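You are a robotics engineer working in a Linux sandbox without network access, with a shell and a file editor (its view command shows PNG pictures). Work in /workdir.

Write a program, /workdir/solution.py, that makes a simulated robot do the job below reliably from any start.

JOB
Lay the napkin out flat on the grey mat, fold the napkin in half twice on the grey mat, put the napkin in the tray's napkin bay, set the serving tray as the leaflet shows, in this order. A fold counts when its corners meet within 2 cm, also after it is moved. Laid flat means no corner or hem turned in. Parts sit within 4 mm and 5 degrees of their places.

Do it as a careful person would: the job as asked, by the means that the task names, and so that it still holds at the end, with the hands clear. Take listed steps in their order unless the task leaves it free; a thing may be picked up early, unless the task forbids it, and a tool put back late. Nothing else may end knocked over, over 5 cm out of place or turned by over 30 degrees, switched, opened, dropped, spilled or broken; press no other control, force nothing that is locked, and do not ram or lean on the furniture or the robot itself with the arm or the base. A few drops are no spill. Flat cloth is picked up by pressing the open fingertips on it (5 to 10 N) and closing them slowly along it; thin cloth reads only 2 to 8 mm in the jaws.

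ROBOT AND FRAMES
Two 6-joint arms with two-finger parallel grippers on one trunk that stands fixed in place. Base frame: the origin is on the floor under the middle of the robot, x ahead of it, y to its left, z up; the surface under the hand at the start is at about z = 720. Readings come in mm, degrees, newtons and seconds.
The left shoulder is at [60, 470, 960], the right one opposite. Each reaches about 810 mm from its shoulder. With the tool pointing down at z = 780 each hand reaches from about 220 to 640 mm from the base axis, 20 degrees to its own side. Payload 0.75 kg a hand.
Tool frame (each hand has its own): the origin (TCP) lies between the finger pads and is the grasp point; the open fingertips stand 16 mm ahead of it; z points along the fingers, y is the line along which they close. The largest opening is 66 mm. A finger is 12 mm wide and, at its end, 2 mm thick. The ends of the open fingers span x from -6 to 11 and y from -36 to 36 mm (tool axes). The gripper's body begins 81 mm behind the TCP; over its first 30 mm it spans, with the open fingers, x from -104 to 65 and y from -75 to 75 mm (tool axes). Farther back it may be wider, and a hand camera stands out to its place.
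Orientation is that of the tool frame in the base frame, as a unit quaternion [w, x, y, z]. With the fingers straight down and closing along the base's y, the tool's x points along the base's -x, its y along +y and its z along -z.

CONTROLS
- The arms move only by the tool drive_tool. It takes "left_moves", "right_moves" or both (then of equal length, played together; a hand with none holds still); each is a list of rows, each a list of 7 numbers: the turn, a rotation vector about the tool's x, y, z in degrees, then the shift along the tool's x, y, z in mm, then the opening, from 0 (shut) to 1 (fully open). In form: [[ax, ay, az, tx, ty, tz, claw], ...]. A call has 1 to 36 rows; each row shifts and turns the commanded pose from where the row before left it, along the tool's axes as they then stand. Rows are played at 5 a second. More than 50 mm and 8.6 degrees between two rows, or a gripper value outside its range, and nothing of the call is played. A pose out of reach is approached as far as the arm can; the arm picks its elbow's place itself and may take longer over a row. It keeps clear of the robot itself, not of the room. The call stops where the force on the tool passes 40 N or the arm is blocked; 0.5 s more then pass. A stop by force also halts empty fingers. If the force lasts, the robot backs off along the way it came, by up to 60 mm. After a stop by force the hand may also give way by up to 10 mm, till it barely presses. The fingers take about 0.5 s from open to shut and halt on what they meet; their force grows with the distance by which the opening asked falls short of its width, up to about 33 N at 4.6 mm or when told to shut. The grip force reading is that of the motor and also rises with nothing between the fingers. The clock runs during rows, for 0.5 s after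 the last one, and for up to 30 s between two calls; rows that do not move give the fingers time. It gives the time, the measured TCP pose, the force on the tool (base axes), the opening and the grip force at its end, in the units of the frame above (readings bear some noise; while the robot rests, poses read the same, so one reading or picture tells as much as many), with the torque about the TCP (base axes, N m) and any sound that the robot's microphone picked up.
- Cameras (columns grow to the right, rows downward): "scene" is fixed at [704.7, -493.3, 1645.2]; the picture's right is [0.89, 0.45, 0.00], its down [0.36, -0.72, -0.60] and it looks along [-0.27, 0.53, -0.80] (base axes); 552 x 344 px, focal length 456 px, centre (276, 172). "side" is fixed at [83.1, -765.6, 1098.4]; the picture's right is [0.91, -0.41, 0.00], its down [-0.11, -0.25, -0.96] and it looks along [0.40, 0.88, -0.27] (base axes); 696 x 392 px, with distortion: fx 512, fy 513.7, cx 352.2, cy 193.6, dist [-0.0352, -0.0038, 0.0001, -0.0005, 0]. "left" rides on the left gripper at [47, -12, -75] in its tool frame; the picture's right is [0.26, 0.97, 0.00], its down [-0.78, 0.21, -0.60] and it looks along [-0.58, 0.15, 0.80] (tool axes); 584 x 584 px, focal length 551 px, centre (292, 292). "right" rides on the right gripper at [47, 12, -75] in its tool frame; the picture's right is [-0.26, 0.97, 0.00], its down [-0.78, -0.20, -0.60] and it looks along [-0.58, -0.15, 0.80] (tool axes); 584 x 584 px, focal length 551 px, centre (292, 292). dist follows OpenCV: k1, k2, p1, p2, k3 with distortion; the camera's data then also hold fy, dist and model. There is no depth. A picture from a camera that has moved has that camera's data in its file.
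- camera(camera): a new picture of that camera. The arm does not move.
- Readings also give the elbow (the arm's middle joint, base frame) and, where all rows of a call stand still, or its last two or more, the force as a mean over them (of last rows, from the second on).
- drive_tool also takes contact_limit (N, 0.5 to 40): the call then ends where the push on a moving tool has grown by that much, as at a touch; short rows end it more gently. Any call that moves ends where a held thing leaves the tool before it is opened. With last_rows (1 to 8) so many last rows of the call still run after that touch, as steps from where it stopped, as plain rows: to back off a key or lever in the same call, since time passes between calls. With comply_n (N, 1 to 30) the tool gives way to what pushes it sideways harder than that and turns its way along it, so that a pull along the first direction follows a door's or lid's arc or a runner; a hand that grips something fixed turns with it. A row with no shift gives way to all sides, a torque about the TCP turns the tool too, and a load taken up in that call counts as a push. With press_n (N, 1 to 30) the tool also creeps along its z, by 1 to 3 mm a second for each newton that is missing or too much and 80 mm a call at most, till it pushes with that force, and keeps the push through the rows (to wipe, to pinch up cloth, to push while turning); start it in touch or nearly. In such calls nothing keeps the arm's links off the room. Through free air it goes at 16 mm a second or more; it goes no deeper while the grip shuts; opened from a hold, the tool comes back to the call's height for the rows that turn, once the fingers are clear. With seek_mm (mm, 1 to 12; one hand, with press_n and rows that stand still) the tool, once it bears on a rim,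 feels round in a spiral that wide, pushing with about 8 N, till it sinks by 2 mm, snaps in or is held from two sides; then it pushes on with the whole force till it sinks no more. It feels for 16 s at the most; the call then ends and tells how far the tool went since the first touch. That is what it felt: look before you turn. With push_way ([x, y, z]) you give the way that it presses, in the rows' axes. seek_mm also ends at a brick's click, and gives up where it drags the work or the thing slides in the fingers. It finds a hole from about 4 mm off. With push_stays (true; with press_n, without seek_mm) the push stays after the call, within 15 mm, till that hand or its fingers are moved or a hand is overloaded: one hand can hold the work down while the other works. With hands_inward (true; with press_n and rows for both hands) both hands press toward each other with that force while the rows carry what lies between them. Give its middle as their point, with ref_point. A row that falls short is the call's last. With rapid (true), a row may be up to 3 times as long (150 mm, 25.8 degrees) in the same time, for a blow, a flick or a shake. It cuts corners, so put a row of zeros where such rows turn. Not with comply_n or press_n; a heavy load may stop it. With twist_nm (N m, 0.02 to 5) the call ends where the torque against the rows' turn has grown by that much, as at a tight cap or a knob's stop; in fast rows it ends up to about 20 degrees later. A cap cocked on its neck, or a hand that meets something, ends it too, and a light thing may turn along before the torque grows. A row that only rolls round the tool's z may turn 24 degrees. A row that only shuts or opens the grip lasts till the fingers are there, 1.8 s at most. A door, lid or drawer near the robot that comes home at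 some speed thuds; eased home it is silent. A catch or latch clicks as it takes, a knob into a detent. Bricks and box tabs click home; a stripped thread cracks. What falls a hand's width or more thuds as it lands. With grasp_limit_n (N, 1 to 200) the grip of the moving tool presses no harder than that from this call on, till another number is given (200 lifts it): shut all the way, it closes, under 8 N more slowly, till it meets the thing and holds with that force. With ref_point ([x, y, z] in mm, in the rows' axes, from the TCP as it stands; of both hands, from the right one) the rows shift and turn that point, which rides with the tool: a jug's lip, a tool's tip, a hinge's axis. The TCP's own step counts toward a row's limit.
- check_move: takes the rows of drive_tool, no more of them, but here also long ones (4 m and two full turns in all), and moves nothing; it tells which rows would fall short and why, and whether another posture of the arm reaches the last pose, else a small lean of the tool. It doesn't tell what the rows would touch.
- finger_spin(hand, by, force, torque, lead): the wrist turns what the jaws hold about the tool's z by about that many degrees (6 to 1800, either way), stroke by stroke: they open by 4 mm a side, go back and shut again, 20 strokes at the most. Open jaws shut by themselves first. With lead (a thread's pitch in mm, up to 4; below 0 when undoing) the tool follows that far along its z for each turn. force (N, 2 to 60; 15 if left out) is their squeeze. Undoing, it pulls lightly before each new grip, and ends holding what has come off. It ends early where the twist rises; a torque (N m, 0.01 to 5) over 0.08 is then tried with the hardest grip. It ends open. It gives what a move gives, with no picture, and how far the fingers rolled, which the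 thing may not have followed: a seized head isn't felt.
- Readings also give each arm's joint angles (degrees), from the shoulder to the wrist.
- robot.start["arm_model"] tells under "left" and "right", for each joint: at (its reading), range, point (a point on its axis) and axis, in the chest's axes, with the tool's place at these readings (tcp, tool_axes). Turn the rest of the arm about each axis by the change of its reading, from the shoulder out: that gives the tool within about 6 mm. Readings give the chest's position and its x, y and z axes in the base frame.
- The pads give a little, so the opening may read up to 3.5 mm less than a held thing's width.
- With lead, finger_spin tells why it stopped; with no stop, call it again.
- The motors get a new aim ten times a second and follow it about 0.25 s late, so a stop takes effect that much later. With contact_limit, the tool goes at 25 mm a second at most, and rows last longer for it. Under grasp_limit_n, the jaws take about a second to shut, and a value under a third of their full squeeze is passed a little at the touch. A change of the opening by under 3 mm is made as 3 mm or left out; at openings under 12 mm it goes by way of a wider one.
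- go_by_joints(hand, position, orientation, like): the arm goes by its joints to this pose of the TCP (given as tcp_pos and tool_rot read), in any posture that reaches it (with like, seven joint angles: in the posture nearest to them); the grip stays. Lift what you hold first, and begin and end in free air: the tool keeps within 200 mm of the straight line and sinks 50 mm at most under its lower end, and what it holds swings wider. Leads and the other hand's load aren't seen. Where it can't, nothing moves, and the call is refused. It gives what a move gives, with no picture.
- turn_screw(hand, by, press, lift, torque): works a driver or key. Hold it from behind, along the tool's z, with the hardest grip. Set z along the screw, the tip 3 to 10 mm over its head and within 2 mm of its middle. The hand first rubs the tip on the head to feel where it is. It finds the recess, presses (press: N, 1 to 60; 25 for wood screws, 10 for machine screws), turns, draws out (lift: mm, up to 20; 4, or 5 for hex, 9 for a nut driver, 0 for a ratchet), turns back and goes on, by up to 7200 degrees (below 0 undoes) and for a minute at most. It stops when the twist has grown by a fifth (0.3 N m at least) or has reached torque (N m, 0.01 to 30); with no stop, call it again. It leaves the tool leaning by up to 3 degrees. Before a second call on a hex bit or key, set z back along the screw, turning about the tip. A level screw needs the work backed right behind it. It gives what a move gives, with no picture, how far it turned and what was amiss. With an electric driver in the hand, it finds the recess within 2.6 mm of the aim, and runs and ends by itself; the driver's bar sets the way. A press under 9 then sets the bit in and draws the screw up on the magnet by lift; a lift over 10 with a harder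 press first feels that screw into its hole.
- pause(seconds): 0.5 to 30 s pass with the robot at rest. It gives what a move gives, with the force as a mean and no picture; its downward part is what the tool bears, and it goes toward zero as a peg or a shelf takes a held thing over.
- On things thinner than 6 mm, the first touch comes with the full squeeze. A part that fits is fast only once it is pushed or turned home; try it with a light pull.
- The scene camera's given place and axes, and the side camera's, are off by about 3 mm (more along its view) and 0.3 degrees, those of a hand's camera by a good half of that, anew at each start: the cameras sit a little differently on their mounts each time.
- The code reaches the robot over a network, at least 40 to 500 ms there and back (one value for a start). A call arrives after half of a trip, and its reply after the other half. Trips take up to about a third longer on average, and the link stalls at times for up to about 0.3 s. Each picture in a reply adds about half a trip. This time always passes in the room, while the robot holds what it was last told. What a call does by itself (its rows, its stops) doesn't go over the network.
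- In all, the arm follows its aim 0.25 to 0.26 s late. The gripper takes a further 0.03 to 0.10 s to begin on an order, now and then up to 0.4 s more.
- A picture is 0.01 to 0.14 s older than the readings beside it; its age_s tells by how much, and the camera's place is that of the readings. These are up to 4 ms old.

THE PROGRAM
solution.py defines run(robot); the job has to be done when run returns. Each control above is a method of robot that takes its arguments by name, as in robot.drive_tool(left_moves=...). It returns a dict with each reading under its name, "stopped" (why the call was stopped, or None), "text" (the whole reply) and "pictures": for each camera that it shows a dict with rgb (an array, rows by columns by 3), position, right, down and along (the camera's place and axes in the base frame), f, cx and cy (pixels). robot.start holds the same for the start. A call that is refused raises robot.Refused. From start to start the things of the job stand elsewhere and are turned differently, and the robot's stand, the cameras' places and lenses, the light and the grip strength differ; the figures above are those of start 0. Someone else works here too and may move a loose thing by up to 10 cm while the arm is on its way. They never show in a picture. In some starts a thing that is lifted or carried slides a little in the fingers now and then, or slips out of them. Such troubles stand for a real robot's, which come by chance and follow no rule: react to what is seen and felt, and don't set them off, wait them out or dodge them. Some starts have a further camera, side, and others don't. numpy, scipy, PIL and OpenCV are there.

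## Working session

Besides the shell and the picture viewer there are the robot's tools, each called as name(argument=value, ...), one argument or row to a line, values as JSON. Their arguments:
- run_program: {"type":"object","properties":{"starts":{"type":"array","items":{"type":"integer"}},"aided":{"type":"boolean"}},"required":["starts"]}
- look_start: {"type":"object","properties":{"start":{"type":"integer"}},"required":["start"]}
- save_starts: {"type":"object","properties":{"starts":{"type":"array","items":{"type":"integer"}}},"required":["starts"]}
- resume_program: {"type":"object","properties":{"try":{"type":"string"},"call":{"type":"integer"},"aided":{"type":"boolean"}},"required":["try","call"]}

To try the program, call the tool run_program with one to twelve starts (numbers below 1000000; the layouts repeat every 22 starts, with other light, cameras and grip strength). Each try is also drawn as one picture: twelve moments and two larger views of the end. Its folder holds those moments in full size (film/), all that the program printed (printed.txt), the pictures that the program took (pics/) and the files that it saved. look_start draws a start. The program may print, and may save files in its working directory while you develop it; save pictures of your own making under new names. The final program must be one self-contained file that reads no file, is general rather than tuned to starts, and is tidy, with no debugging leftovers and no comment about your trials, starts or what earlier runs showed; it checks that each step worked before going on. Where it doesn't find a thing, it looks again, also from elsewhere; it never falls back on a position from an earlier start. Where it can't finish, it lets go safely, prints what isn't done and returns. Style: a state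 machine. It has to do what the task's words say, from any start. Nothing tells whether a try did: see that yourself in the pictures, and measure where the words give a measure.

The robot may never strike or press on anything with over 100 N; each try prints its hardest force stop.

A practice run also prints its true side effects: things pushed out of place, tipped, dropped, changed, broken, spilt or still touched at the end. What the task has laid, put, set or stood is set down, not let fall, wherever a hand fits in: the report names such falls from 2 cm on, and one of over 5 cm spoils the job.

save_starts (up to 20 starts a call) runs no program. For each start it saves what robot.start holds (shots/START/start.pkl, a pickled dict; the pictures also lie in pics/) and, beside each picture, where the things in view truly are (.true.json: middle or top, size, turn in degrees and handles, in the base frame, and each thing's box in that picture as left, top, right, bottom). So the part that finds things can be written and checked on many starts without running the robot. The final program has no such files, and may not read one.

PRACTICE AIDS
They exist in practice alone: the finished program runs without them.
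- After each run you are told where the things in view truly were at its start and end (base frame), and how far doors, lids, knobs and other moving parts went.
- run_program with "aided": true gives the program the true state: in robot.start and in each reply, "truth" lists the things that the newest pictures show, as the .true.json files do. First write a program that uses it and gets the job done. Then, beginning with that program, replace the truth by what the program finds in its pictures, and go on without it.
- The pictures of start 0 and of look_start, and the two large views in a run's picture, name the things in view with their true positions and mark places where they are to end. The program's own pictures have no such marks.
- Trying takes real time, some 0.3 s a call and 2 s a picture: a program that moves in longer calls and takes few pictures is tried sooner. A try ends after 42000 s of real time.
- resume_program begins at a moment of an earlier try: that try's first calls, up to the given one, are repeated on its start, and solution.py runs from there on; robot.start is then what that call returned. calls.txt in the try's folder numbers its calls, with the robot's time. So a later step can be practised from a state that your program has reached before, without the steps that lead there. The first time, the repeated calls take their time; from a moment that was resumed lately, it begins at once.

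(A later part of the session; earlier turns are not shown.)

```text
        return -back, bearing((swing.T @ local @ FINGERS_DOWN)[:, 0]), side

    def nearest_attitude(self, p, lean, roll, side=0.0, spare=1.0):
        """The attitude, with its lean changed as little as the arm's reach demands."""
        for change in sorted(range(-70, 71), key=abs):
            R = self.attitude(p, lean + change, roll, side)
            if self.reaches(p, R, spare):
                return R
        raise Trouble(f"the {self.name} hand cannot reach {np.round(p)}")

    def aim(self, p, lean=0.0, yaw=None, opening=None):
        """A stop for Body.go(); with the fingers down the camera looks toward yaw and they close across it."""
        return self.rolled(p, lean, 0.0 if yaw is None else np.clip(wrap(yaw - self.azimuth(p)), -ROLL, ROLL), opening)

    def rolled(self, p, lean, roll, opening=None):
        p = np.asarray(p, float)
        return p, self.nearest_attitude(p, lean, roll), opening

    def handy(self, p, yaw):
        """Of yaw and its opposite, the one that rolls the wrist less."""
        return self.azimuth(p) + wrap(yaw - self.azimuth(p), 180)

    def poised(self, spot, R, opening=None):
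        """A stop with the fingertips on a spot, leaning away from R as little as the reach demands."""
        out = np.cross(heading(self.azimuth(spot)), UP)
        for lean in sorted(range(-30, 61, 2), key=abs):
            axes = turn(out * lean) @ R
            if self.reaches(spot - axes[:, 2] * TIP, axes, 1.5):
                return spot - axes[:, 2] * TIP, axes, opening
        raise Trouble(f"the {self.name} hand cannot reach {np.round(spot)}")

    def standing(self, spot, yaw, lean=0.0):
        """Tool axes with both fingertips on a spot, closing across yaw and leaning as near to lean as may be."""
        for change in sorted(range(-44, 45, 2), key=abs):
            R = facing(yaw, lean + change)
            if all(self.reaches(spot - R[:, 2] * TIP + rise * UP, R, spare) for rise, spare in ((-24, 0), (0, 1.5), (50, 1.5))):
                return R
        raise Trouble(f"the {self.name} hand cannot stand at {np.round(spot)}")

    def pointing(self, p, yaw, lean, opening=None):
        """A stop with the fingers as near to that yaw and lean as the reach allows."""
        ways = [(way, change) for way in np.linspace(yaw, self.azimuth(p), 6) for change in range(-30, 22, 3)]
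        for way, change in sorted(ways, key=lambda option: abs(option[0] - yaw) + abs(option[1])):
            if self.reaches(p, facing(way, lean + change)):
                return p, facing(way, lean + change), opening
        raise Trouble(f"the {self.name} hand cannot reach {np.round(p)}")
< truncated lines 355-411 >
...t(self, points):
        """Pixel indices of points; those behind the camera land far outside."""
        c = (np.asarray(points, float) - self.eye) @ self.axes
        x = np.where(c[..., 2:] > 1, c[..., :2] / np.maximum(c[..., 2:], 1), 50.0)
        r2 = np.minimum((x ** 2).sum(-1, keepdims=True), 1.5)
        return x * (1 + self.bulge[0] * r2 + self.bulge[1] * r2 ** 2) * self.focal + self.centre - 0.5

    def own_rays(self, pixels):
        x = seen = (np.asarray(pixels, float) + 0.5 - self.centre) / self.focal
        for _ in range(4):
            r2 = (x ** 2).sum(-1, keepdims=True)
            x = seen / (1 + self.bulge[0] * r2 + self.bulge[1] * r2 ** 2)
        return unit(np.concatenate([x, np.ones_like(x[..., :1])], -1))

    def on_level(self, pixels, z):
        rays = self.own_rays(pixels) @ self.axes.T
        return self.eye + rays * ((z - self.eye[2]) / np.minimum(rays[..., 2:], -1e-3))

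    def shows(self, image, points):
        """What an image of this view holds at a grid of points; NaN where they are not seen."""
        image = image.astype(np.float32)
        image[self.free() == 0] = np.nan
        return cv2.remap(image, self.project(points).astype(np.float32), None, cv2.INTER_LINEAR,
                         borderValue=(np.nan,) * 3)

    def free(self):
        """The part of the picture that the open fingers leave free."""
        mask = np.ones(self.rgb.shape[:2], np.uint8)
        if self.arm:
            for shape in FINGER_SHAPES:
                cv2.fillPoly(mask, [np.array(shape)], 0)
            mask = cv2.erode(mask if self.name == "left" else mask[:, ::-1].copy(), np.ones((11, 11), np.uint8))
        return mask


# ------------------------------------------------------------------ motion

class Body:
    """Both arms and the cameras, moved in true poses."""

    ROW_MM, ROW_DEGREES, ROWS = 46.0, 7.9, 36

    def __init__(self, robot):
        self.robot = robot
        self.left, self.right = Arm("left", robot.start), Arm("right", robot.start)
        self.arms = (self.left, self.right)

    def other(self, arm):
        return self.right if arm is self.left else self.left

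    def take(self, reply):
        for arm in self.arms:
            arm.read(reply)
        return reply

    def view(self, camera):
        arm = camera if isinstance(camera, Arm) else None
        name = arm.name if arm else camera
        return View(name, self.robot.camera(camera=name)["pictures"][name], arm)

    def wait(self, seconds):
        self.take(self.robot.pause(seconds=seconds))

    def drive(self, aims, **options):
        """Play rows through the aims, {arm: [(place, axes, opening), ...]} as the motors read them.

        Returns why they were cut short, or None.
        """
        count = len(next(iter(aims.values())))
        for first in range(0, count, self.ROWS):
            moves = {arm.name + "_moves": [arm.row(*pose) for pose in poses[first:first + self.ROWS]] for arm, poses in aims.items()}
            reply = self.take(self.robot.drive_tool(**moves, **options))
            stopped = reply["stopped"] or next((key for key in reply if "out of reach" in key), None)
            if stopped:
                for arm in aims:
                    arm.command, arm.slack = arm.read_pose, np.zeros(6)
                return stopped
        return None

    def follow(self, curves, speed=200.0, **options):
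        """Move along curves, {arm: t -> (joint angles, opening)} with t from 0 to 1, at up to speed mm/s."""
        gaps = {}
        for arm, curve in curves.items():
            p, R = arm.chain(curve(0)[0] - arm.offsets)[:2]
            gaps[arm] = arm.command[0] - p, turn_vector(arm.command[1] @ R.T)

        def aims_at(arm, times):
            for t in times:
                q, opening = curves[arm](t)
                p, R = arm.chain(q - arm.offsets)[:2]
                left = max(0.0, 1 - 4 * t)
                yield p + gaps[arm][0] * left, turn(gaps[arm][1] * left) @ R, opening

        fine = np.linspace(0, 1, 61)
        effort = np.zeros(len(fine) - 1)
        for arm, curve in curves.items():
            poses = list(aims_at(arm, fine))
            effort = np.maximum(effort, np.abs(np.diff([curve(t)[0] for t in fine], axis=0)).max(1) / 14)
            effort = np.maximum(effort, [max(norm(b[0] - a[0]) / min(speed / 5, self.ROW_MM),
                                             norm(turn_vector(a[1].T @ b[1])) / self.ROW_DEGREES)
                                         for a, b in zip(poses, poses[1:])])
        done = np.concatenate([[0], np.cumsum(effort + 1e-6)])
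        ramp = 2 if done[-1] > 2 else 0
        for count in range(int(np.ceil(done[-1])) + ramp, 400):
            steps = np.minimum(np.minimum(np.arange(count) + 1, count - np.arange(count)), ramp + 1)
            times = np.interp(np.cumsum(steps) / steps.sum() * done[-1], done, fine)
            aims = {arm: list(aims_at(arm, times)) for arm in curves}
            if all(norm(b[0] - a[0]) < 49.5 and norm(turn_vector(a[1].T @ b[1])) < 8.5
                   for arm, poses in aims.items() for a, b in zip([arm.command] + poses, poses)):
                return self.drive(aims, **options)
        raise Trouble("no smooth way was found for the arm")

    def route(self, arm, *stops):
        """A curve from here through stops (place, axes, opening); None keeps a value."""
        joints, openings = [arm.joints + arm.offsets], [arm.opening]
        for p, R, opening in stops:
            if R is None:
                R = arm.nearest_attitude(p, *arm.stance(*arm.chain(joints[-1])[:2]))
            joints += list(arm.line(joints[-1], p, R)[1:])
            openings.append(openings[-1] if opening is None else opening)
        table = np.column_stack([joints, np.interp(np.linspace(0, 1, len(joints)), np.linspace(0, 1, len(openings)), openings)])

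        def curve(t):
            row = np.array([np.interp(t, np.linspace(0, 1, len(table)), column) for column in table.T])
            return row[:6], row[6]
        return curve

    def move(self, stops, **options):
        """Take arms through their stops, {arm: [stop, ...]}; a way that falls short is taken up again."""
        for _ in range(3):
            stopped = self.follow({arm: self.route(arm, *way) for arm, way in stops.items()}, **options)
            if not stopped:
                return
            if "out of reach" not in stopped:
                raise Trouble(stopped)
            stops = {arm: way[-1:] for arm, way in stops.items()}
        raise Trouble("an arm did not get where it was sent")

    def go(self, arm, *stops, **options):
        self.move({arm: stops}, **options)

    def go_both(self, left_stops, right_stops, **options):
        self.move({self.left: left_stops, self.right: right_stops}, **options)

    def grip(self, arm, opening, rows=1, **options):
        return self.drive({arm: [(*arm.command, w) for w in np.linspace(arm.opening, opening, rows + 1)[1:]]},
                          **options)

    def play_joints(self, arm, aims):
        """Send the motors through (joint angles, opening), in as many rows as that takes."""
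        poses = [(*arm.command, arm.opening)]
        for q, opening in aims:
            (last_p, last_R, last_opening), (p, R) = poses[-1], arm.chain(q - arm.offsets)[:2]
            twist = turn_vector(R @ last_R.T)
            for share in np.linspace(0, 1, 2 + int(max(norm(p - last_p) / self.ROW_MM, norm(twist) / self.ROW_DEGREES)))[1:]:
                poses.append((last_p + (p - last_p) * share, turn(twist * share) @ last_R, last_opening + (opening - last_opening) * share))
        return self.drive({arm: poses[1:]})

    def sweep(self, arm, stops):
        """Swing the hand briskly through stops, a row to each."""
        aims = [(*arm.chain(arm.posture(p, R) - arm.offsets)[:2], arm.opening) for p, R, _ in stops]
        stopped = self.drive({arm: aims}, rapid=True)
        if stopped:
            raise Trouble(stopped)

    def trace(self, arm, poses, newtons=0.0):
        """Take a free hand exactly through poses (place, axes): each joint is sent ahead by its play, the way it turns."""
        arm.gauge()
        last, pulled, aims = arm.solve(*arm.pose, arm.joints), arm.slack, []
        play = arm.play(last)
        sag = arm.lag - play * pulled
        for p, R in poses:
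            q = arm.posture(p, R)
            moved = np.abs(q - last) > 0.12
            pulled, last = np.where(moved, np.sign(q - last), pulled), np.where(moved, q, last)
            arm.lag = sag + play * pulled
            aims.append((q + arm.yielding(q, newtons) + arm.lag, arm.opening))
        return self.play_joints(arm, aims)

    def settle(self, arm, p, R=None, within=1.5, tries=3):
        """Work off what the soft joints lag behind a pose."""
        for _ in range(tries):
            here, axes = arm.pose
            twist = np.zeros(3) if R is None else turn_vector(R @ axes.T)
            if norm(p - here) < within and norm(twist) < within / 2:
                break
            step = (p - here) * min(1.0, 20 / max(norm(p - here), 1e-6))
            if self.drive({arm: [(arm.command[0] + step, turn(np.clip(twist, -3, 3)) @ arm.command[1], arm.opening)]}):
                break

    def bear(self, arm, poses, newtons):
        """Press the fingertips down through poses (place of the tips, axes, opening)."""
        postures = [(arm.posture(tips - R[:, 2] * TIP, R), opening) for tips, R, opening in poses]
        return self.play_joints(arm, [(q + arm.yielding(q, newtons) + arm.lag, opening) for q, opening in postures])

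    def touch(self, arm, spot, R, opening, within=2.0):
        """Set the fingertips down on a spot; returns the spot at the height at which they met it."""
        over, miss = spot - R[:, 2] * TIP, np.zeros(3)
        self.go(arm, (over + 50 * UP, R, opening), (over + 20 * UP, R, opening), speed=160)
        for tries_left in (2, 1, 0):
            for height in (14, 7):
                self.settle(arm, over + height * UP - miss, R, within=1.0, tries=1)
            if arm.tips[2] > spot[2] + 11:
                self.settle(arm, over + 7 * UP - miss, R, within=1.0, tries=1)
            arm.gauge()
            self.bear(arm, [(spot - miss + UP * z, R, opening) for z in (3, 0, 0)], 2)
            for _ in range(4):
                height = arm.tips[2]
                self.bear(arm, [(at(spot - miss, height), R, opening)], 4)
                if height - arm.tips[2] < 1.2:
                    break
            off = at(arm.tips - spot, 0)
            if not tries_left or abs(off @ R[:, 1]) < within and norm(off) < 2.5 * within:
                return at(spot - miss, arm.tips[2])
            miss = miss + 0.6 * off
            self.go(arm, (over + 30 * UP, R, opening))

    def lower(self, arm, poses):
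        """Lower what the hand holds exactly along poses (place, axes), pressing lightly on what it meets."""
        first, R = poses[0]
        self.go(arm, (first + 17 * UP, R, None), speed=80)
        self.trace(arm, [(first + rise * UP, R) for rise in (13, 10)])
        log('      over', arm.place - first - 10 * UP)  #D
        self.trace(arm, [(first + rise * UP, R) for rise in (6, 3)] + poses, 1.5)
        log('      down', arm.place - poses[-1][0], arm.force)  #D

    def push(self, arm, pushes):
        """Push straight down with growing force, and ease off."""
        tips, R = arm.tips, arm.pose[1]
        for newtons in pushes:
            self.bear(arm, [(at(tips, arm.tips[2] - 1), R, arm.opening)] * 2, newtons)
            log('      push', newtons, arm.tips - tips, arm.force)  #D
        self.bear(arm, [(at(tips, arm.tips[2]), R, arm.opening)], 0)

    def pinch(self, arm, spot, R, opening, newtons=5.0, within=2.0, ridge=None):
        """Gather flat cloth between the fingertips; two layers are first pushed up into a ridge that wide."""
        spot = self.touch(arm, spot, R, JAW if ridge else opening, within)
        if ridge:
            self.bear(arm, [(spot, R, width) for width in [JAW, *np.linspace(JAW, ridge, 10)]], newtons)
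            hop = ((6, ridge), (12, ridge), (12, ridge), (12, opening), (12, opening), (6, opening))
            self.bear(arm, [(spot + UP * rise, R, width) for rise, width in hop], 0)
            nap('ridge')  #D
            self.bear(arm, [(spot, R, opening)] * 2, newtons)
        widths = [opening, *np.linspace(opening, 0, 2 + int(opening / 5))]
        for _ in range(3):
            if not self.bear(arm, [(spot, R, width) for width in widths], newtons):
                break
            widths = np.linspace(arm.width, 0, 2 + int(arm.width / 5))
        for side in (1, -1, 1, -1) if ridge else ():
            if arm.width < 5:
                break
            # The ridge's flat top props the jaws apart until it is rocked over.
            log('   pinch w', arm.width, 'F jam')  #D
            rocked = [turn(R[:, 0] * side * angle) @ R for angle in (6, 12, 18, 24, 28, 28, 22, 15, 8, 0)]
            self.bear(arm, [(spot + 2 * UP, axes, 15 if k < 4 else 0) for k, axes in enumerate(rocked)], 2)
            log('   pinch w', arm.width, 'F rocked')  #D
            self.bear(arm, [(spot, R, width) for width in (4, 0, 0)], newtons)
        log('   pinch', spot, 'tips', arm.tips - spot, 'w', arm.width, 'F', arm.force)  #D
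        if not arm.holds:
            self.let_go(arm)
            raise Trouble("the fingers gathered no cloth")

    def slide(self, arm, spot, goal, yaw, turned=0.0):
        """Press the open fingertips on cloth and take it along to the goal, on an arc if it is to turn."""
        way, shares = at(goal - spot, 0), ease(np.linspace(0, 1, 4 + int(max(norm(goal - spot) / 18, abs(turned) / 3.5))))
        first, last = arm.standing(spot, yaw - turned / 2), arm.standing(goal, yaw + turned / 2)
        spot = self.touch(arm, spot, first, 40, within=6)
        chords = shares * np.sinc(shares * turned / 360) / np.sinc(turned / 360)
        self.bear(arm, [(spot + turn(0, 0, (t - 1) * turned / 2) @ way * chord, turn(turn_vector(last @ first.T) * t) @ first, 40)
                        for t, chord in zip(shares, chords)], 6)
        self.go(arm, (arm.place + 60 * UP, None, None))

    def smooth_out(self, arm, way):
        """Set pinched cloth down that way on, and stroke it flat with the opening fingers."""
        tips, R = arm.tips, arm.pose[1]
        spot, arm.lag = at(tips + way, TABLE), np.zeros(6)
        self.go(arm, (spot - way * 0.4 + 12 * UP - R[:, 2] * TIP, R, None), speed=80)
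        self.bear(arm, [(spot, R, 0)], 1)
        self.bear(arm, [(spot, R, opening) for opening in (0, 14, 28, 42)], 3)
        self.go(arm, (arm.place + 90 * UP, None, None))

    def let_go(self, arm, back=(0, 0, 0)):
        """Open a little, so that the fingers take no cloth along, and rise."""
        self.grip(arm, 24, 2)
        self.go(arm, (arm.place + back + 20 * UP, None, None), (arm.place + back + 90 * UP, None, JAW), speed=140)
```

```bash
cd /workdir; cat src/f_cloth.py
```

```text
# ------------------------------------------------------ handling the napkin

CLOTH = TABLE + 1       # where the fingertips meet flat cloth


class NapkinSteps:
    """The states that take the napkin from a heap to the tray's bay. Each returns the next one."""

    def look_down(self, spot, height=500.0, level=CLOTH, beyond=-np.inf, wide=False):
        """See the lying napkin from above: all of it that lies to the left of beyond."""
        arm, spot, views = self.left, at(spot, TABLE), []
        spots = [spot + heading(arm.azimuth(spot) + side) * 100 for side in (-90, 90)] if wide else [spot]
        while len(views) < len(spots):
            self.body.go(arm, arm.overlooking(spots[len(views)], height), speed=230)
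            _D.tag = 'down'  #D
            views.append(self.body.view(arm))
            if len(views) == len(spots):
                napkin = Lying(views, level)
                hidden = napkin.hidden[napkin.hidden[:, 1] > beyond]
                if len(hidden) > 4 and len(views) < 6:
                    spots.append(at(hidden[np.argmax(norm(hidden[:, None] - spots).min(1))], TABLE))
        self.napkin_place = napkin.frame.middle
        nap('   seen', False); log('   views', len(views), 'share', round(napkin.share, 2), 'size', napkin.frame.size, 'yaw', round(napkin.frame.yaw, 1), 'at', napkin.frame.middle[:2])  #D
        return napkin

    def look_round(self, arm, grip, level, distance):
        """See the lower end of the hanging napkin from three sides."""
        target = at(grip, level)
        stops = {angle: arm.sighting(target - heading(arm.azimuth(target) + angle) * distance, target)
                 for angle in range(-80, 81, 5)}
        stops = {angle: stop for angle, stop in stops.items() if stop and (90 if level > 1000 else 240) < stop[0][0] < 560}
        if not stops:
            raise Trouble("the hanging napkin cannot be looked at")
        least, most = min(stops) + 40, max(stops) - 40
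        middle = np.clip(0, least, most) if least < most else (least + most) / 2
        views = []
        for angle in (middle - 40, middle, middle + 40):
            self.body.go(arm, stops[min(stops, key=lambda other: abs(other - angle))], speed=240)
            _D.tag = 'round!'  #D
            views.append(self.body.view(arm))
        hanging = Hanging(views, grip)
        nap('   hang', False); log('   grip', grip, 'tip', hanging.tip, hanging.sure)  #D
        return hanging

    def rest(self, arm):
        return arm.aim((260, 300 * arm.side, 1050), 30, opening=JAW)

    def lift_napkin(self):
        """Pinch the napkin where it sticks out farthest, which is at a corner or near one."""
        body, left = self.body, self.left
        body.go(self.right, self.rest(self.right), speed=230)
        napkin = self.look_down(self.napkin_place, 420, BAY_FLOOR + 3)
        spots, middle = napkin.points[napkin.depth(napkin.points) > 16], napkin.points.mean(0)
        awkward = ((self.bay.margin(spots) < 32) & (self.tray.margin(spots) > -40) | (spots[:, 0] < 250)
                   | (norm((spots - left.shoulder)[:, :2]) > 660) | (norm(spots - self.missed) < 40))
        scores = (norm(spots - middle) if self.wanted is None else -norm(spots - self.wanted)) - 1000 * awkward
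        spot = spots[scores.argmax()]
        if napkin.share > 0.6:
            # Held a little beside a corner, the napkin hangs with its side corners apart.
            spot = spots[np.argmax(scores - 1000 * (norm(spots - spot) < O('beside', 25)))]
        floor = BAY_FLOOR if self.bay.margin(spot) > 0 else TRAY_TOP if self.tray.margin(spot) > 0 else TABLE
        spot = self.missed = at(spot, floor + 1)
        body.pinch(left, spot, left.standing(spot, left.handy(spot, bearing(spot - middle))), 40, within=5)
        self.missed, self.wanted = np.zeros(3), None
        body.go(left, left.aim(at(spot, TABLE + 120), 15), left.aim(at(middle, TABLE + 450), 60))
        self.napkin_place = np.array([360.0, 100.0, TABLE])
        return "take_hem"

    def hands(self):
        """The hand that holds the napkin, and the other one."""
        for arm in self.body.arms:
            if arm.holds:
                return arm, self.body.other(arm)
        raise Trouble("the napkin slipped from the hand")

    def pass_tip(self):
        """Let the napkin hang from one hand, and take its lowest tip, a corner, with the other."""
        body = self.body
        holder, taker = self.hands()
        side = holder.side
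        high = np.array([320.0, 130.0 * side, 1400.0 if holder is self.left else 1560.0])
        body.move({holder: [holder.aim(high, 80)], taker: [self.rest(taker)]})
        hanging = self.look_round(taker, holder.place, 1100, 340)
        if not (1050 < hanging.tip[2] < 1150 and hanging.sure):
            body.go(holder, holder.aim(at(high, min(1570, high[2] + 1100 - hanging.tip[2])), 80))
            hanging = self.look_round(taker, holder.place, 1110, 340)
        spot = hanging.tip + np.clip(hanging.section(15)[0] - hanging.tip, -8, 15) * [0.7, 0.7, 1]
        half = hanging.section(27)[1]
        R = min((taker.nearest_attitude(spot - 25 * UP, 155, roll) for roll in (0, -30, 30, -55, 55)),
                key=lambda axes: max(abs(axes[:, 1] @ half), 12))
        log('   half', half, 'across', round(abs(R[:, 1] @ half)))  #D
        self.close_on(taker, spot - R[:, 2] * 3, R, R[:, 2] * 60 + 10 * UP)
        length, low, high = holder.place[2] - taker.place[2], taker.place, np.array([340.0, 40.0 * side, 1410.0])
        body.move({holder: [holder.aim(low + length * np.array([0, 0.65 * side, 0.4]), 60),
                            holder.aim(high + length * np.array([0, 0.6 * side, -0.55]), 50)],
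                   taker: [taker.aim(low + [0, -20 * side, 40], 110), taker.aim(high, 90)]})
        body.grip(holder, JAW)
        body.go(holder, holder.aim(holder.place + [-30, 100 * side, -60], 50))
        return "take_hem"

    def close_on(self, arm, grip, R, way):
        """Come along a way to hanging cloth and close on it."""
        lean, roll, side = arm.stance(grip, R)
        before = (grip - way, R if arm.reaches(grip - way, R) else arm.nearest_attitude(grip - way, lean, roll, side), JAW)
        self.body.go(arm, before)
        _D.tag = 'near!'; self.body.view(arm)  #D
        self.body.go(arm, (grip - unit(way) * 6, R, JAW), speed=120)
        self.body.settle(arm, grip, within=3)
        _D.tag = 'at!'; self.body.view(arm)  #D
        self.body.grip(arm, 0, 2)
        show(arm, '   closed')  #D
        if not arm.holds:
            self.body.go(arm, before)
            raise Trouble("the fingers missed the hanging napkin")

    def take_hem(self):
        """With one corner in the left hand, take a hem close to the opposite corner, where it hangs singly."""
        left, right = self.left, self.right
        if self.hands()[0] is right:
            return "pass_tip"
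        self.body.go(left, left.aim((340, 40, 1460), 90))
        try:
            hanging = self.look_round(right, left.place, 980, 290)
        except Trouble:
            return "pass_tip"
        if left.place[2] - hanging.tip[2] < 1.17 * NAPKIN:
            return "pass_tip"
        middle, half = hanging.section(48)
        options = []
        for hem in (middle + half, middle - half):
            for off in range(-40, 41, 10):
                for lean in (115, 100, 85, 70):
                    yaw = bearing(middle - hem) + off
                    R = facing(yaw, lean)
                    grip = hanging.tip + (hem - hanging.tip) * O('hem_r', 0.5) + R[:, 2] * 4
                    if right.reaches(grip, R) and right.reaches(grip - R[:, 2] * 70, R):
                        awkward = max(0, abs(wrap(yaw - right.azimuth(grip) - 10)) - 30)
                        options.append((abs(off) + 0.5 * (115 - lean) + 0.6 * awkward, grip, R))
        if not options:
            raise Trouble("no hem of the hanging napkin is within reach")
        _, grip, R = min(options, key=lambda option: option[0])
        log('   section', middle, half, 'grip', grip, 'yaw', round(bearing(R[:, 2])))  #D
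        self.close_on(right, grip, R, R[:, 2] * 70)
        return "lay_double"

    def lay_double(self):
        """Lay the napkin down doubled on a slant, which leaves a neighbour of the right hand's corner bare."""
        body, left, right = self.body, self.left, self.right
        chord = min(norm(left.place - right.place), 456)
        radius = 765 + np.clip(0.75 * (self.mat.middle[1] - 520), -120, 0)
        low = np.array([330.0, 20.0, 1020.0])
        lefts = [left.aim(low + (chord - 15) * unit([0.1, 0.4, 0.9]), 80),
                 left.aim(low + [0, 40, 10] + (chord - 15) * unit([0.2, 0.9, 0.5]), 50, -50)]
        rights = [right.rolled(low, 130, -80), right.rolled(low + [0, 40, 10], 110, -90)]
        for azimuth, height, slack in ((72, 315, 8), (68.5, 265, 8), (61, 140, 8), (57, 45, 36)):
            way = heading(azimuth)
            lefts.append(left.aim(at(right.shoulder + way * (radius + chord - slack), TABLE + height), 0, azimuth - 180))
            rights.append(right.rolled(at(right.shoulder + way * radius, TABLE + max(height, 180)), 70, -90))
        body.go_both(lefts[:3], rights[:3], speed=170)
        body.wait(0.5)
        nap('hung')  #D
        body.go_both(lefts[3:], rights[3:], speed=130)
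        if not left.holds or not right.holds:
            raise Trouble("the napkin slipped from a hand")
        self.bare_side = bearing(left.tips - right.tips) + 118
        body.grip(left, JAW, 2)
        body.go(left, left.aim(left.place + [0, 30, 120]))
        return "take_neighbour"

    def take_neighbour(self):
        body, left, right = self.body, self.left, self.right
        napkin = self.look_down(right.tips + heading(self.bare_side - 63) * 240, 400, beyond=np.inf)
        corner, hems, cut = napkin.corner(self.bare_side)
        held, free = sorted(hems, key=lambda hem: -hem @ unit(right.tips - corner))
        log('   corner', corner, 'cut', round(cut), 'apart', round(norm(corner - right.tips)), 'held', round(bearing(held)), round(bearing(right.tips - corner)))  #D
        spot = corner + free * 33 + held * 14
        if (cut > 26.5 or not 0.55 < norm(corner - right.tips) / NAPKIN < 1.1 or self.tray.margin(spot) > -32
                or held @ unit(at(right.tips - corner, 0)) < 0.9):
            self.wanted = corner + heading(self.bare_side - 30) * 150
            raise Trouble("no neighbouring corner lies bare")
        try:
            body.pinch(left, spot, left.standing(spot, bearing(held)), 40, within=4)
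        except Trouble:
            spot = spot + free * 8 + held * 6
            body.pinch(left, spot, left.standing(spot, bearing(held)), 50, within=4)
        body.go(left, left.aim(left.place + 80 * UP + 20 * held, 0, bearing(held)), speed=120)
        return "lay_flat"

    def lay_flat(self):
        """Hold the napkin up by two neighbouring corners and draw it down toward the robot."""
        body, left, right = self.body, self.left, self.right
        far = right.within_reach(min(620, self.mat.middle[0] + 130), 768) + 390 * UP
        near = right.within_reach(300, 690) + 80 * UP
        back = unit(at(far - near, 0))
        across = np.cross(UP, back)

        def pair(p, lean, roll, drop=0.0):
            return left.aim(p + across * 335 - drop * UP, 0, bearing(-across)), right.rolled(p, lean, roll)

        high = pair(far + 10 * UP, 70, -165)
        body.go_both([left.aim((520, 450, 1080), 0, -100), high[0]], [right.rolled((500, 120, 1100), 70, -130), high[1]], speed=170)
        body.wait(1.5)
        nap('curtain')  #D
        body.go_both(*zip(pair(far - back * 30 - 8 * UP, 70, -165), pair(far - back * 190 - 165 * UP, 60, -160),
                          pair(near, 45, O('roll_e', -150), 25)), speed=150)
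        nap('laid')  #D
        if not left.holds or not right.holds:
            raise Trouble("the napkin slipped from a hand")
        body.grip(right, 30, 2)
        body.go(right, (right.place - right.pose[1][:, 2] * 90, right.pose[1], None))
        body.smooth_out(left, back * 14)
        body.go(right, self.rest(right), speed=230)
        self.napkin_place = near + (back + across) * NAPKIN / 2
        return "spread"

    def clear_edge(self):
        """From this y on, the mat is clear of the tray."""
        return max(self.mat.corners[:, 1].min(), self.tray.corners[:, 1].max() + 10)

    def clearance(self, outline):
        """How far an outline keeps inside the mat and off the tray."""
        return np.minimum(self.mat.margin(outline), -self.tray.margin(outline)).min(-1)

    def pull(self, napkin, way, turned=0.0, moved=0.0):
        """Slide the lying napkin that way by its leading edge; taken off its middle line, it turns as it trails."""
        way, middle = at(way, 0), napkin.points.mean(0) + moved
        spots = napkin.points[napkin.depth(napkin.points) > 30] + moved
        far = np.maximum(*[norm((spots + end - self.left.shoulder)[:, :2]) for end in (0, way)])
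        spots = spots[(self.tray.margin(spots) < -45) & (self.tray.margin(spots + way) < -45) & (far < 640)
                      & (spots[:, 0] + min(way[0], 0) > 235)]
        if not len(spots):
            raise Trouble("the napkin cannot be slid from where it lies")
        lead = heading(bearing(way) - turned)
        spot = spots[np.argmax((spots - middle) @ lead - 2 * norm(np.cross(spots - middle, lead)))]
        swing = (1 - np.exp(-norm(way) / 300)) * wrap(bearing(way) - bearing(spot - middle))
        goal = middle + way + turn(0, 0, swing) @ (spot - middle)
        log('   pull', spot, goal - spot, 'swing', round(swing))  #D
        self.body.slide(self.left, spot, goal, self.left.azimuth((spot + goal) / 2))
        self.napkin_place = napkin.frame.middle + moved + way

    def centre_on_mat(self, napkin, size):
        """Slide the napkin, which should have that size, clear onto the mat and about square to it."""
        frame = napkin.frame
        outline = Frame((0, 0), 0.6 * frame.yaw, size).outline * [1, 1, 0]
        middles = np.array([self.mat.place(x, y) for x in range(-140, 100, 6) for y in range(-140, 140, 6)])
        middles = middles[middles[:, 0] + outline[:, 0].min() > 235]
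        scores = np.minimum(self.clearance(middles[:, None] + outline), 28) - middles[:, :2] @ [0.06, 0.03]
        self.pull(napkin, middles[scores.argmax()] - frame.middle, np.clip(-1.3 * frame.yaw, -25, 25))

    def spread(self):
        """Slide the napkin onto the mat, and away from any corner that lies tucked under."""
        tugs = stretches = 0
        for _ in range(12):
            napkin = self.look_down(self.napkin_place, wide=True)
            if napkin.share < 0.7:
                raise Trouble("the napkin does not lie open")
            if self.clearance(napkin.outline) < 6:
                self.centre_on_mat(napkin, (NAPKIN, NAPKIN))
                continue
            corners = napkin.corners()
            lacks = NAPKIN - norm(corners - np.roll(corners, 1, 0))
            cuts = np.array([napkin.corner(napkin.frame.yaw + angle)[2] for angle in (-135, -45, 45, 135)])
            log('   sides', NAPKIN - lacks, 'cuts', np.round(cuts))  #D
            short, long = sorted(corners[2:] - corners[:2], key=norm)
            log('   diagonals', norm(short), norm(long))  #D
            if cuts.max() < 14 and norm(long) - norm(short) > 8 and stretches < 2:
                # Ripples shorten one diagonal; they are drawn out from both of its ends.
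                stretches, way = stretches + 1, unit(short) * 50
                self.pull(napkin, way)
                self.pull(napkin, -way, moved=way)
                continue
            if napkin.share > 0.94 and cuts.max() < 14 and lacks.max() < 12:
                self.flat = napkin
                return "hand_over_hem"
            tugs += 1
            if tugs > 3:
                break
            worst = corners[np.argmax(cuts + np.maximum(lacks, np.roll(lacks, -1)).clip(0))]
            self.pull(napkin, unit(napkin.frame.middle - worst) * 80)
        raise Trouble("the napkin does not lie flat")

    def pinch_middle(self, spot, yaw, lean, opening, **options):
        """Pinch the napkin on its middle line, which runs between two stripes, along yaw and close by the spot."""
        body, left = self.body, self.left
        R = left.standing(spot, yaw, lean)
        body.go(left, (spot - R[:, 2] * TIP + 50 * UP, R, JAW), speed=180)
        _D.tag = 'line!'  #D
        line = stripe_border(body.view(left), spot + UP, heading(yaw + 90)) - UP
        log('   line off', round((line - spot) @ heading(yaw + 90), 1))  #D
        body.pinch(left, line + heading(yaw + 90) * O('bias', 0), R, opening, within=O('within', 1.5), **options)
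        nap('pinched')  #D
        return line

    def hand_over_hem(self):
        """Pinch the middle of the right hem and give it, doubled, to the right hand."""
        body, left, right, corners = self.body, self.left, self.right, self.flat.corners()
        hem = corners[:2].mean(0)
        crease = self.crease = unit(corners[2:].mean(0) - hem)
        yaw = bearing(crease)
        spot = self.pinch_middle(hem + crease * 14, yaw - 180, 15, 40)
        meeting = next(p for p in spot - np.outer(range(4, 500, 2), crease) if norm((p - right.shoulder)[:2]) < 766)
        raised, R = at(meeting, TABLE + 215), left.pose[1]
        grip, level, _ = right.pointing(raised - 22 * UP, yaw, 76)
        body.go_both([left.poised(at(spot, TABLE + 108), R), left.poised(at(spot, TABLE + 215), R),
                      left.poised(raised, facing(yaw - 180, 35))],
                     [(grip - level[:, 2] * gap, level, JAW) for gap in (170, 140, 100)], speed=110)
        body.settle(left, raised - left.pose[1][:, 2] * TIP, tries=1)
        nap('offered')  #D
        self.close_on(right, left.tips - 20 * UP - level[:, 2] * 3, level, level[:, 2] * 85)
        body.grip(left, 40, 2)
        body.go(left, (left.place + crease * 40 + 60 * UP, None, JAW))
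        return "pinch_hem"

    def pinch_hem(self):
        """Pinch the middle of the left hem too."""
        right = self.right
        napkin = self.look_down(right.tips + self.crease * 250, beyond=right.tips[1] + 220)
        far, near = (napkin.corner(bearing(self.crease) + angle)[0] for angle in (-40, 40))
        along, spot = unit(far - near), (far + near) / 2
        crease = np.cross(UP, along)
        log('   corners', far, near, round(norm(far - near)))  #D
        if abs(norm(far - near) - NAPKIN) > 80:
            raise Trouble("the left hem does not lie open")
        hem = napkin.outline[np.abs((napkin.outline - spot) @ along) < 18]
        self.pinch_middle(spot + crease * (np.percentile((hem - spot) @ crease, 85) - 16), bearing(crease), 0, 40)
        return "fold_first"

    def fold_first(self):
        """Lift the napkin by the line between the hands and draw it down taut, so that the halves lie on each other."""
        body, left, right = self.body, self.left, self.right
        far, near = right.within_reach(575, 762), right.within_reach(338, 712)
        way, span, rise = unit(near - far), NAPKIN - 55, 10
        crease = np.cross(way, UP)
        R = turn(0, 0, wrap(bearing(crease) - bearing(left.pose[1][:, 1]) + 90, 180)) @ left.pose[1]

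        def pair(share, height):
            grip = at(far + (near - far) * share, TABLE + height)
            lean = np.interp(height, (34, 56, 80), (50, 60, 72))
            ahead = span + TIP * np.sin(np.radians(lean))
            return left.poised(grip + crease * ahead + rise * UP, R), right.pointing(grip, bearing(crease), lean)

        level = right.tips + unit(at(left.tips - right.tips, 0)) * span + rise * UP
        body.go(left, left.poised(level, left.pose[1]), speed=130)
        body.go_both([left.poised(at(level, TABLE + 205 + rise), left.pose[1]), pair(0.0, 205)[0]],
                     [right.pointing(at(right.place, TABLE + 205), bearing(self.crease), 72), pair(0.0, 205)[1]], speed=130)
        body.wait(1.0)
        nap('hang'); log('   span', round(norm(left.tips - right.tips)), round(span), left.force, right.force, left.width, right.width)  #D
        body.go_both(*zip(*[pair(*key) for key in ((0.05, 165), (0.25, 140), (0.55, 110), (0.8, 70), (1.0, 36))]), speed=100)
        nap('laid')  #D
        if not left.holds or not right.holds:
            raise Trouble("the napkin slipped from a hand")
        body.grip(right, 30, 2)
        body.go(right, (right.place - right.pose[1][:, 2] * 70 + 30 * UP, right.pose[1], None), speed=150)
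        body.go(right, self.rest(right), speed=230)
        nap('free')  #D
        body.go(left, left.poised(at(left.tips + way * 20, TABLE + 16), left.pose[1]), speed=80)
        body.let_go(left, way * 15)
        self.napkin_place, self.napkin_yaw = near + crease * NAPKIN / 2 - way * NAPKIN / 4, bearing(-way)
        return "settle_strip"

    def look_at_folded(self, size):
        """See the folded napkin, whose frame has its x axis pointing away from the last fold, and check its size."""
        napkin = self.look_down(self.napkin_place, 480, wide=size[1] > 300)
        frame = napkin.align(self.napkin_yaw)
        self.napkin_yaw = frame.yaw
        if np.abs(frame.size - size).max() > 40:
            raise Trouble("the fold is not straight")
        return napkin

    def settle_strip(self):
        """Slide the folded strip wholly onto the mat."""
        for _ in range(3):
            napkin = self.look_at_folded((NAPKIN / 2, NAPKIN))
            if self.clearance(napkin.outline) > 6:
                nap('strip', False)  #D
                return "turn_strip"
            self.centre_on_mat(napkin, napkin.frame.size + [80, 0])
        raise Trouble("the folded strip does not lie on the mat")

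    def swing(self, frame, angle, goal):
        """Turn the folded napkin by drawing one end round: that end which brings it nearest to the goal."""
        options = []
        for side in range(4):
            out, reach = heading(frame.yaw + 90 * side), frame.size[side % 2] / 2 - 34
            spot, lever = frame.middle + out * reach, reach + frame.size @ frame.size / 12 / reach
            for ahead in (0.3, 0.6, 1.0) if frame.size[side % 2] > 0.8 * frame.size.max() else ():
                pivot = spot - lever * (out - np.sign(angle) * ahead * np.cross(UP, out))
                end, middle = (pivot + turn(0, 0, angle) @ (p - pivot) for p in (spot, frame.middle))
                outline = Frame(middle, frame.yaw + angle, frame.size).outline
                worst = min(self.clearance(outline), 10) + sum(min(p[0] - 270, 640 - norm((p - self.left.shoulder)[:2]), 0) for p in (spot, end))
                options.append((norm(middle - goal) - 6 * worst - 30 * ahead, spot, end, middle))
        _, spot, end, self.napkin_place = min(options, key=lambda option: option[0])
        log('   swing', round(angle), spot, end, 'to', self.napkin_place)  #D
        self.body.slide(self.left, spot, end, self.left.azimuth((spot + end) / 2), angle)
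        self.napkin_yaw = frame.yaw + angle

    def turn_strip(self):
        """Turn and slide the strip until it points at the tray, with room to be folded toward it."""
        goal = np.array([max(self.mat.corners[:, 0].min() + 150, 420), self.clear_edge() + 285, TABLE])
        for _ in range(6):
            napkin = self.look_at_folded((NAPKIN / 2, NAPKIN))
            frame = napkin.frame
            log('   yaw', round(frame.yaw), 'goal', goal)  #D
            if abs(frame.yaw) > 12:
                self.swing(frame, -frame.yaw, goal)
            elif np.any(np.abs(frame.own(goal)) > (45, 20)):
                self.pull(napkin, goal - frame.middle)
            else:
                self.strip = napkin
                return "fold_second"
        raise Trouble("the strip cannot be turned")

    def fold_second(self):
        """Pinch the strip's middle and carry it over the near half, which turns over under the far one."""
        body, left, corners = self.body, self.left, self.strip.corners()
        way = unit(corners[:2].sum(0) - corners[2:].sum(0))
        yaw = bearing(way) + 90
        rel('start', way)  #D
        spot = self.pinch_middle(corners.mean(0) + heading(yaw) * O('off', 0), yaw, 0, JAW, newtons=12, ridge=26)
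        rel('pinched', way)  #D

        def stops(*keys):
            return [left.poised(at(spot + way * run, TABLE + height), facing(yaw, 0, pitch)) for run, height, pitch in keys]

        top = O('top', (130, 140, 150))[start_no() % 3]
        body.go(left, *stops((-40, 80, 0), (-140, top, 0)), speed=100)
        nap('top'); rel('top', way); log('   tips', left.tips - spot, top)  #D
        body.sweep(left, stops((0, top, 0), (120, top - 15, 10), (180, 85, 25)))
        nap('swept'); rel('swept', way)  #D
        body.go(left, *stops((215, 45, 38), (235, 14, 40)), speed=100)
        nap('laid2')  #D
        if not left.holds:
            raise Trouble("the napkin slipped from the hand")
        body.let_go(left, way * 15)
        self.napkin_place, self.napkin_yaw = spot + way * 175, bearing(-way)
        return "check_square"

    def check_square(self):
        napkin = self.square = self.look_at_folded((NAPKIN / 2, NAPKIN / 2))
        nap('square', False); rel('end', -heading(self.napkin_yaw)); peek(self, napkin.frame)  #D
        if max(gaps()) > 26: return "lift_napkin"  #D
        return "stow"

    def stow(self):
        """Take the folded napkin by its fold and draw it over the tray's rim into the bay, as far as the hand reaches."""
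        body, frame, bay = self.body, self.square.frame, self.bay
        spot = frame.place(16 - frame.size[0] / 2, 0, CLOTH)
        arm, aside = self.left, bay.own(frame.middle)[0]
        if bay.margin(spot) > 0:
            arm, spot = self.nearest_arm(bay.place(0, -80)), at(spot, BAY_FLOOR + 1)
        body.go(body.other(arm), self.rest(body.other(arm)), speed=230)
        body.pinch(arm, spot, arm.standing(spot, frame.yaw - 90), 56, 2, within=4)
        nap('pinched3')  #D
        keys = np.array([(0.2, 135, 75), (-0.4, 55, 75), (-0.4, -30, 50), (0, -86, 22)]) * [aside, 1, 1]
        way = [bay.place(x, y, TABLE + height) for a, b in zip(keys, keys[1:]) for x, y, height in np.linspace(a, b, 4)[1:]]
        way = [p for p in way[:-1] if bay.own(p)[1] < bay.own(spot)[1]] + way[-1:]
        way = [p for p in way if norm((p - arm.shoulder)[:2]) < 675]
        way = [at(spot, TABLE + 50), *way[:-1], at(way[-1], TABLE + 22)]
        body.go(arm, *[arm.poised(p, facing(bay.yaw)) for p in way], speed=70)
        nap('in')  #D
        body.let_go(arm)
        self.napkin_place, self.napkin_yaw = way[-1] + heading(bay.yaw + 90) * 85, bay.yaw + 90
        return "check_bay"

    def check_bay(self):
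        napkin = self.square = self.look_down(self.napkin_place, 400, BAY_FLOOR + 4)
        napkin.align(self.napkin_yaw)
        nap('stowed', False); rel('bay', -heading(self.napkin_yaw)); log('   bay margin', self.bay.margin(napkin.outline).min(), self.bay.own(napkin.frame.middle))  #D
        if self.bay.margin(napkin.outline).min() < 0 and not O('loop', 0):
            return "stow"
        if O('loop', 0): return "lift_napkin"  #D
        return "find_parts"
```

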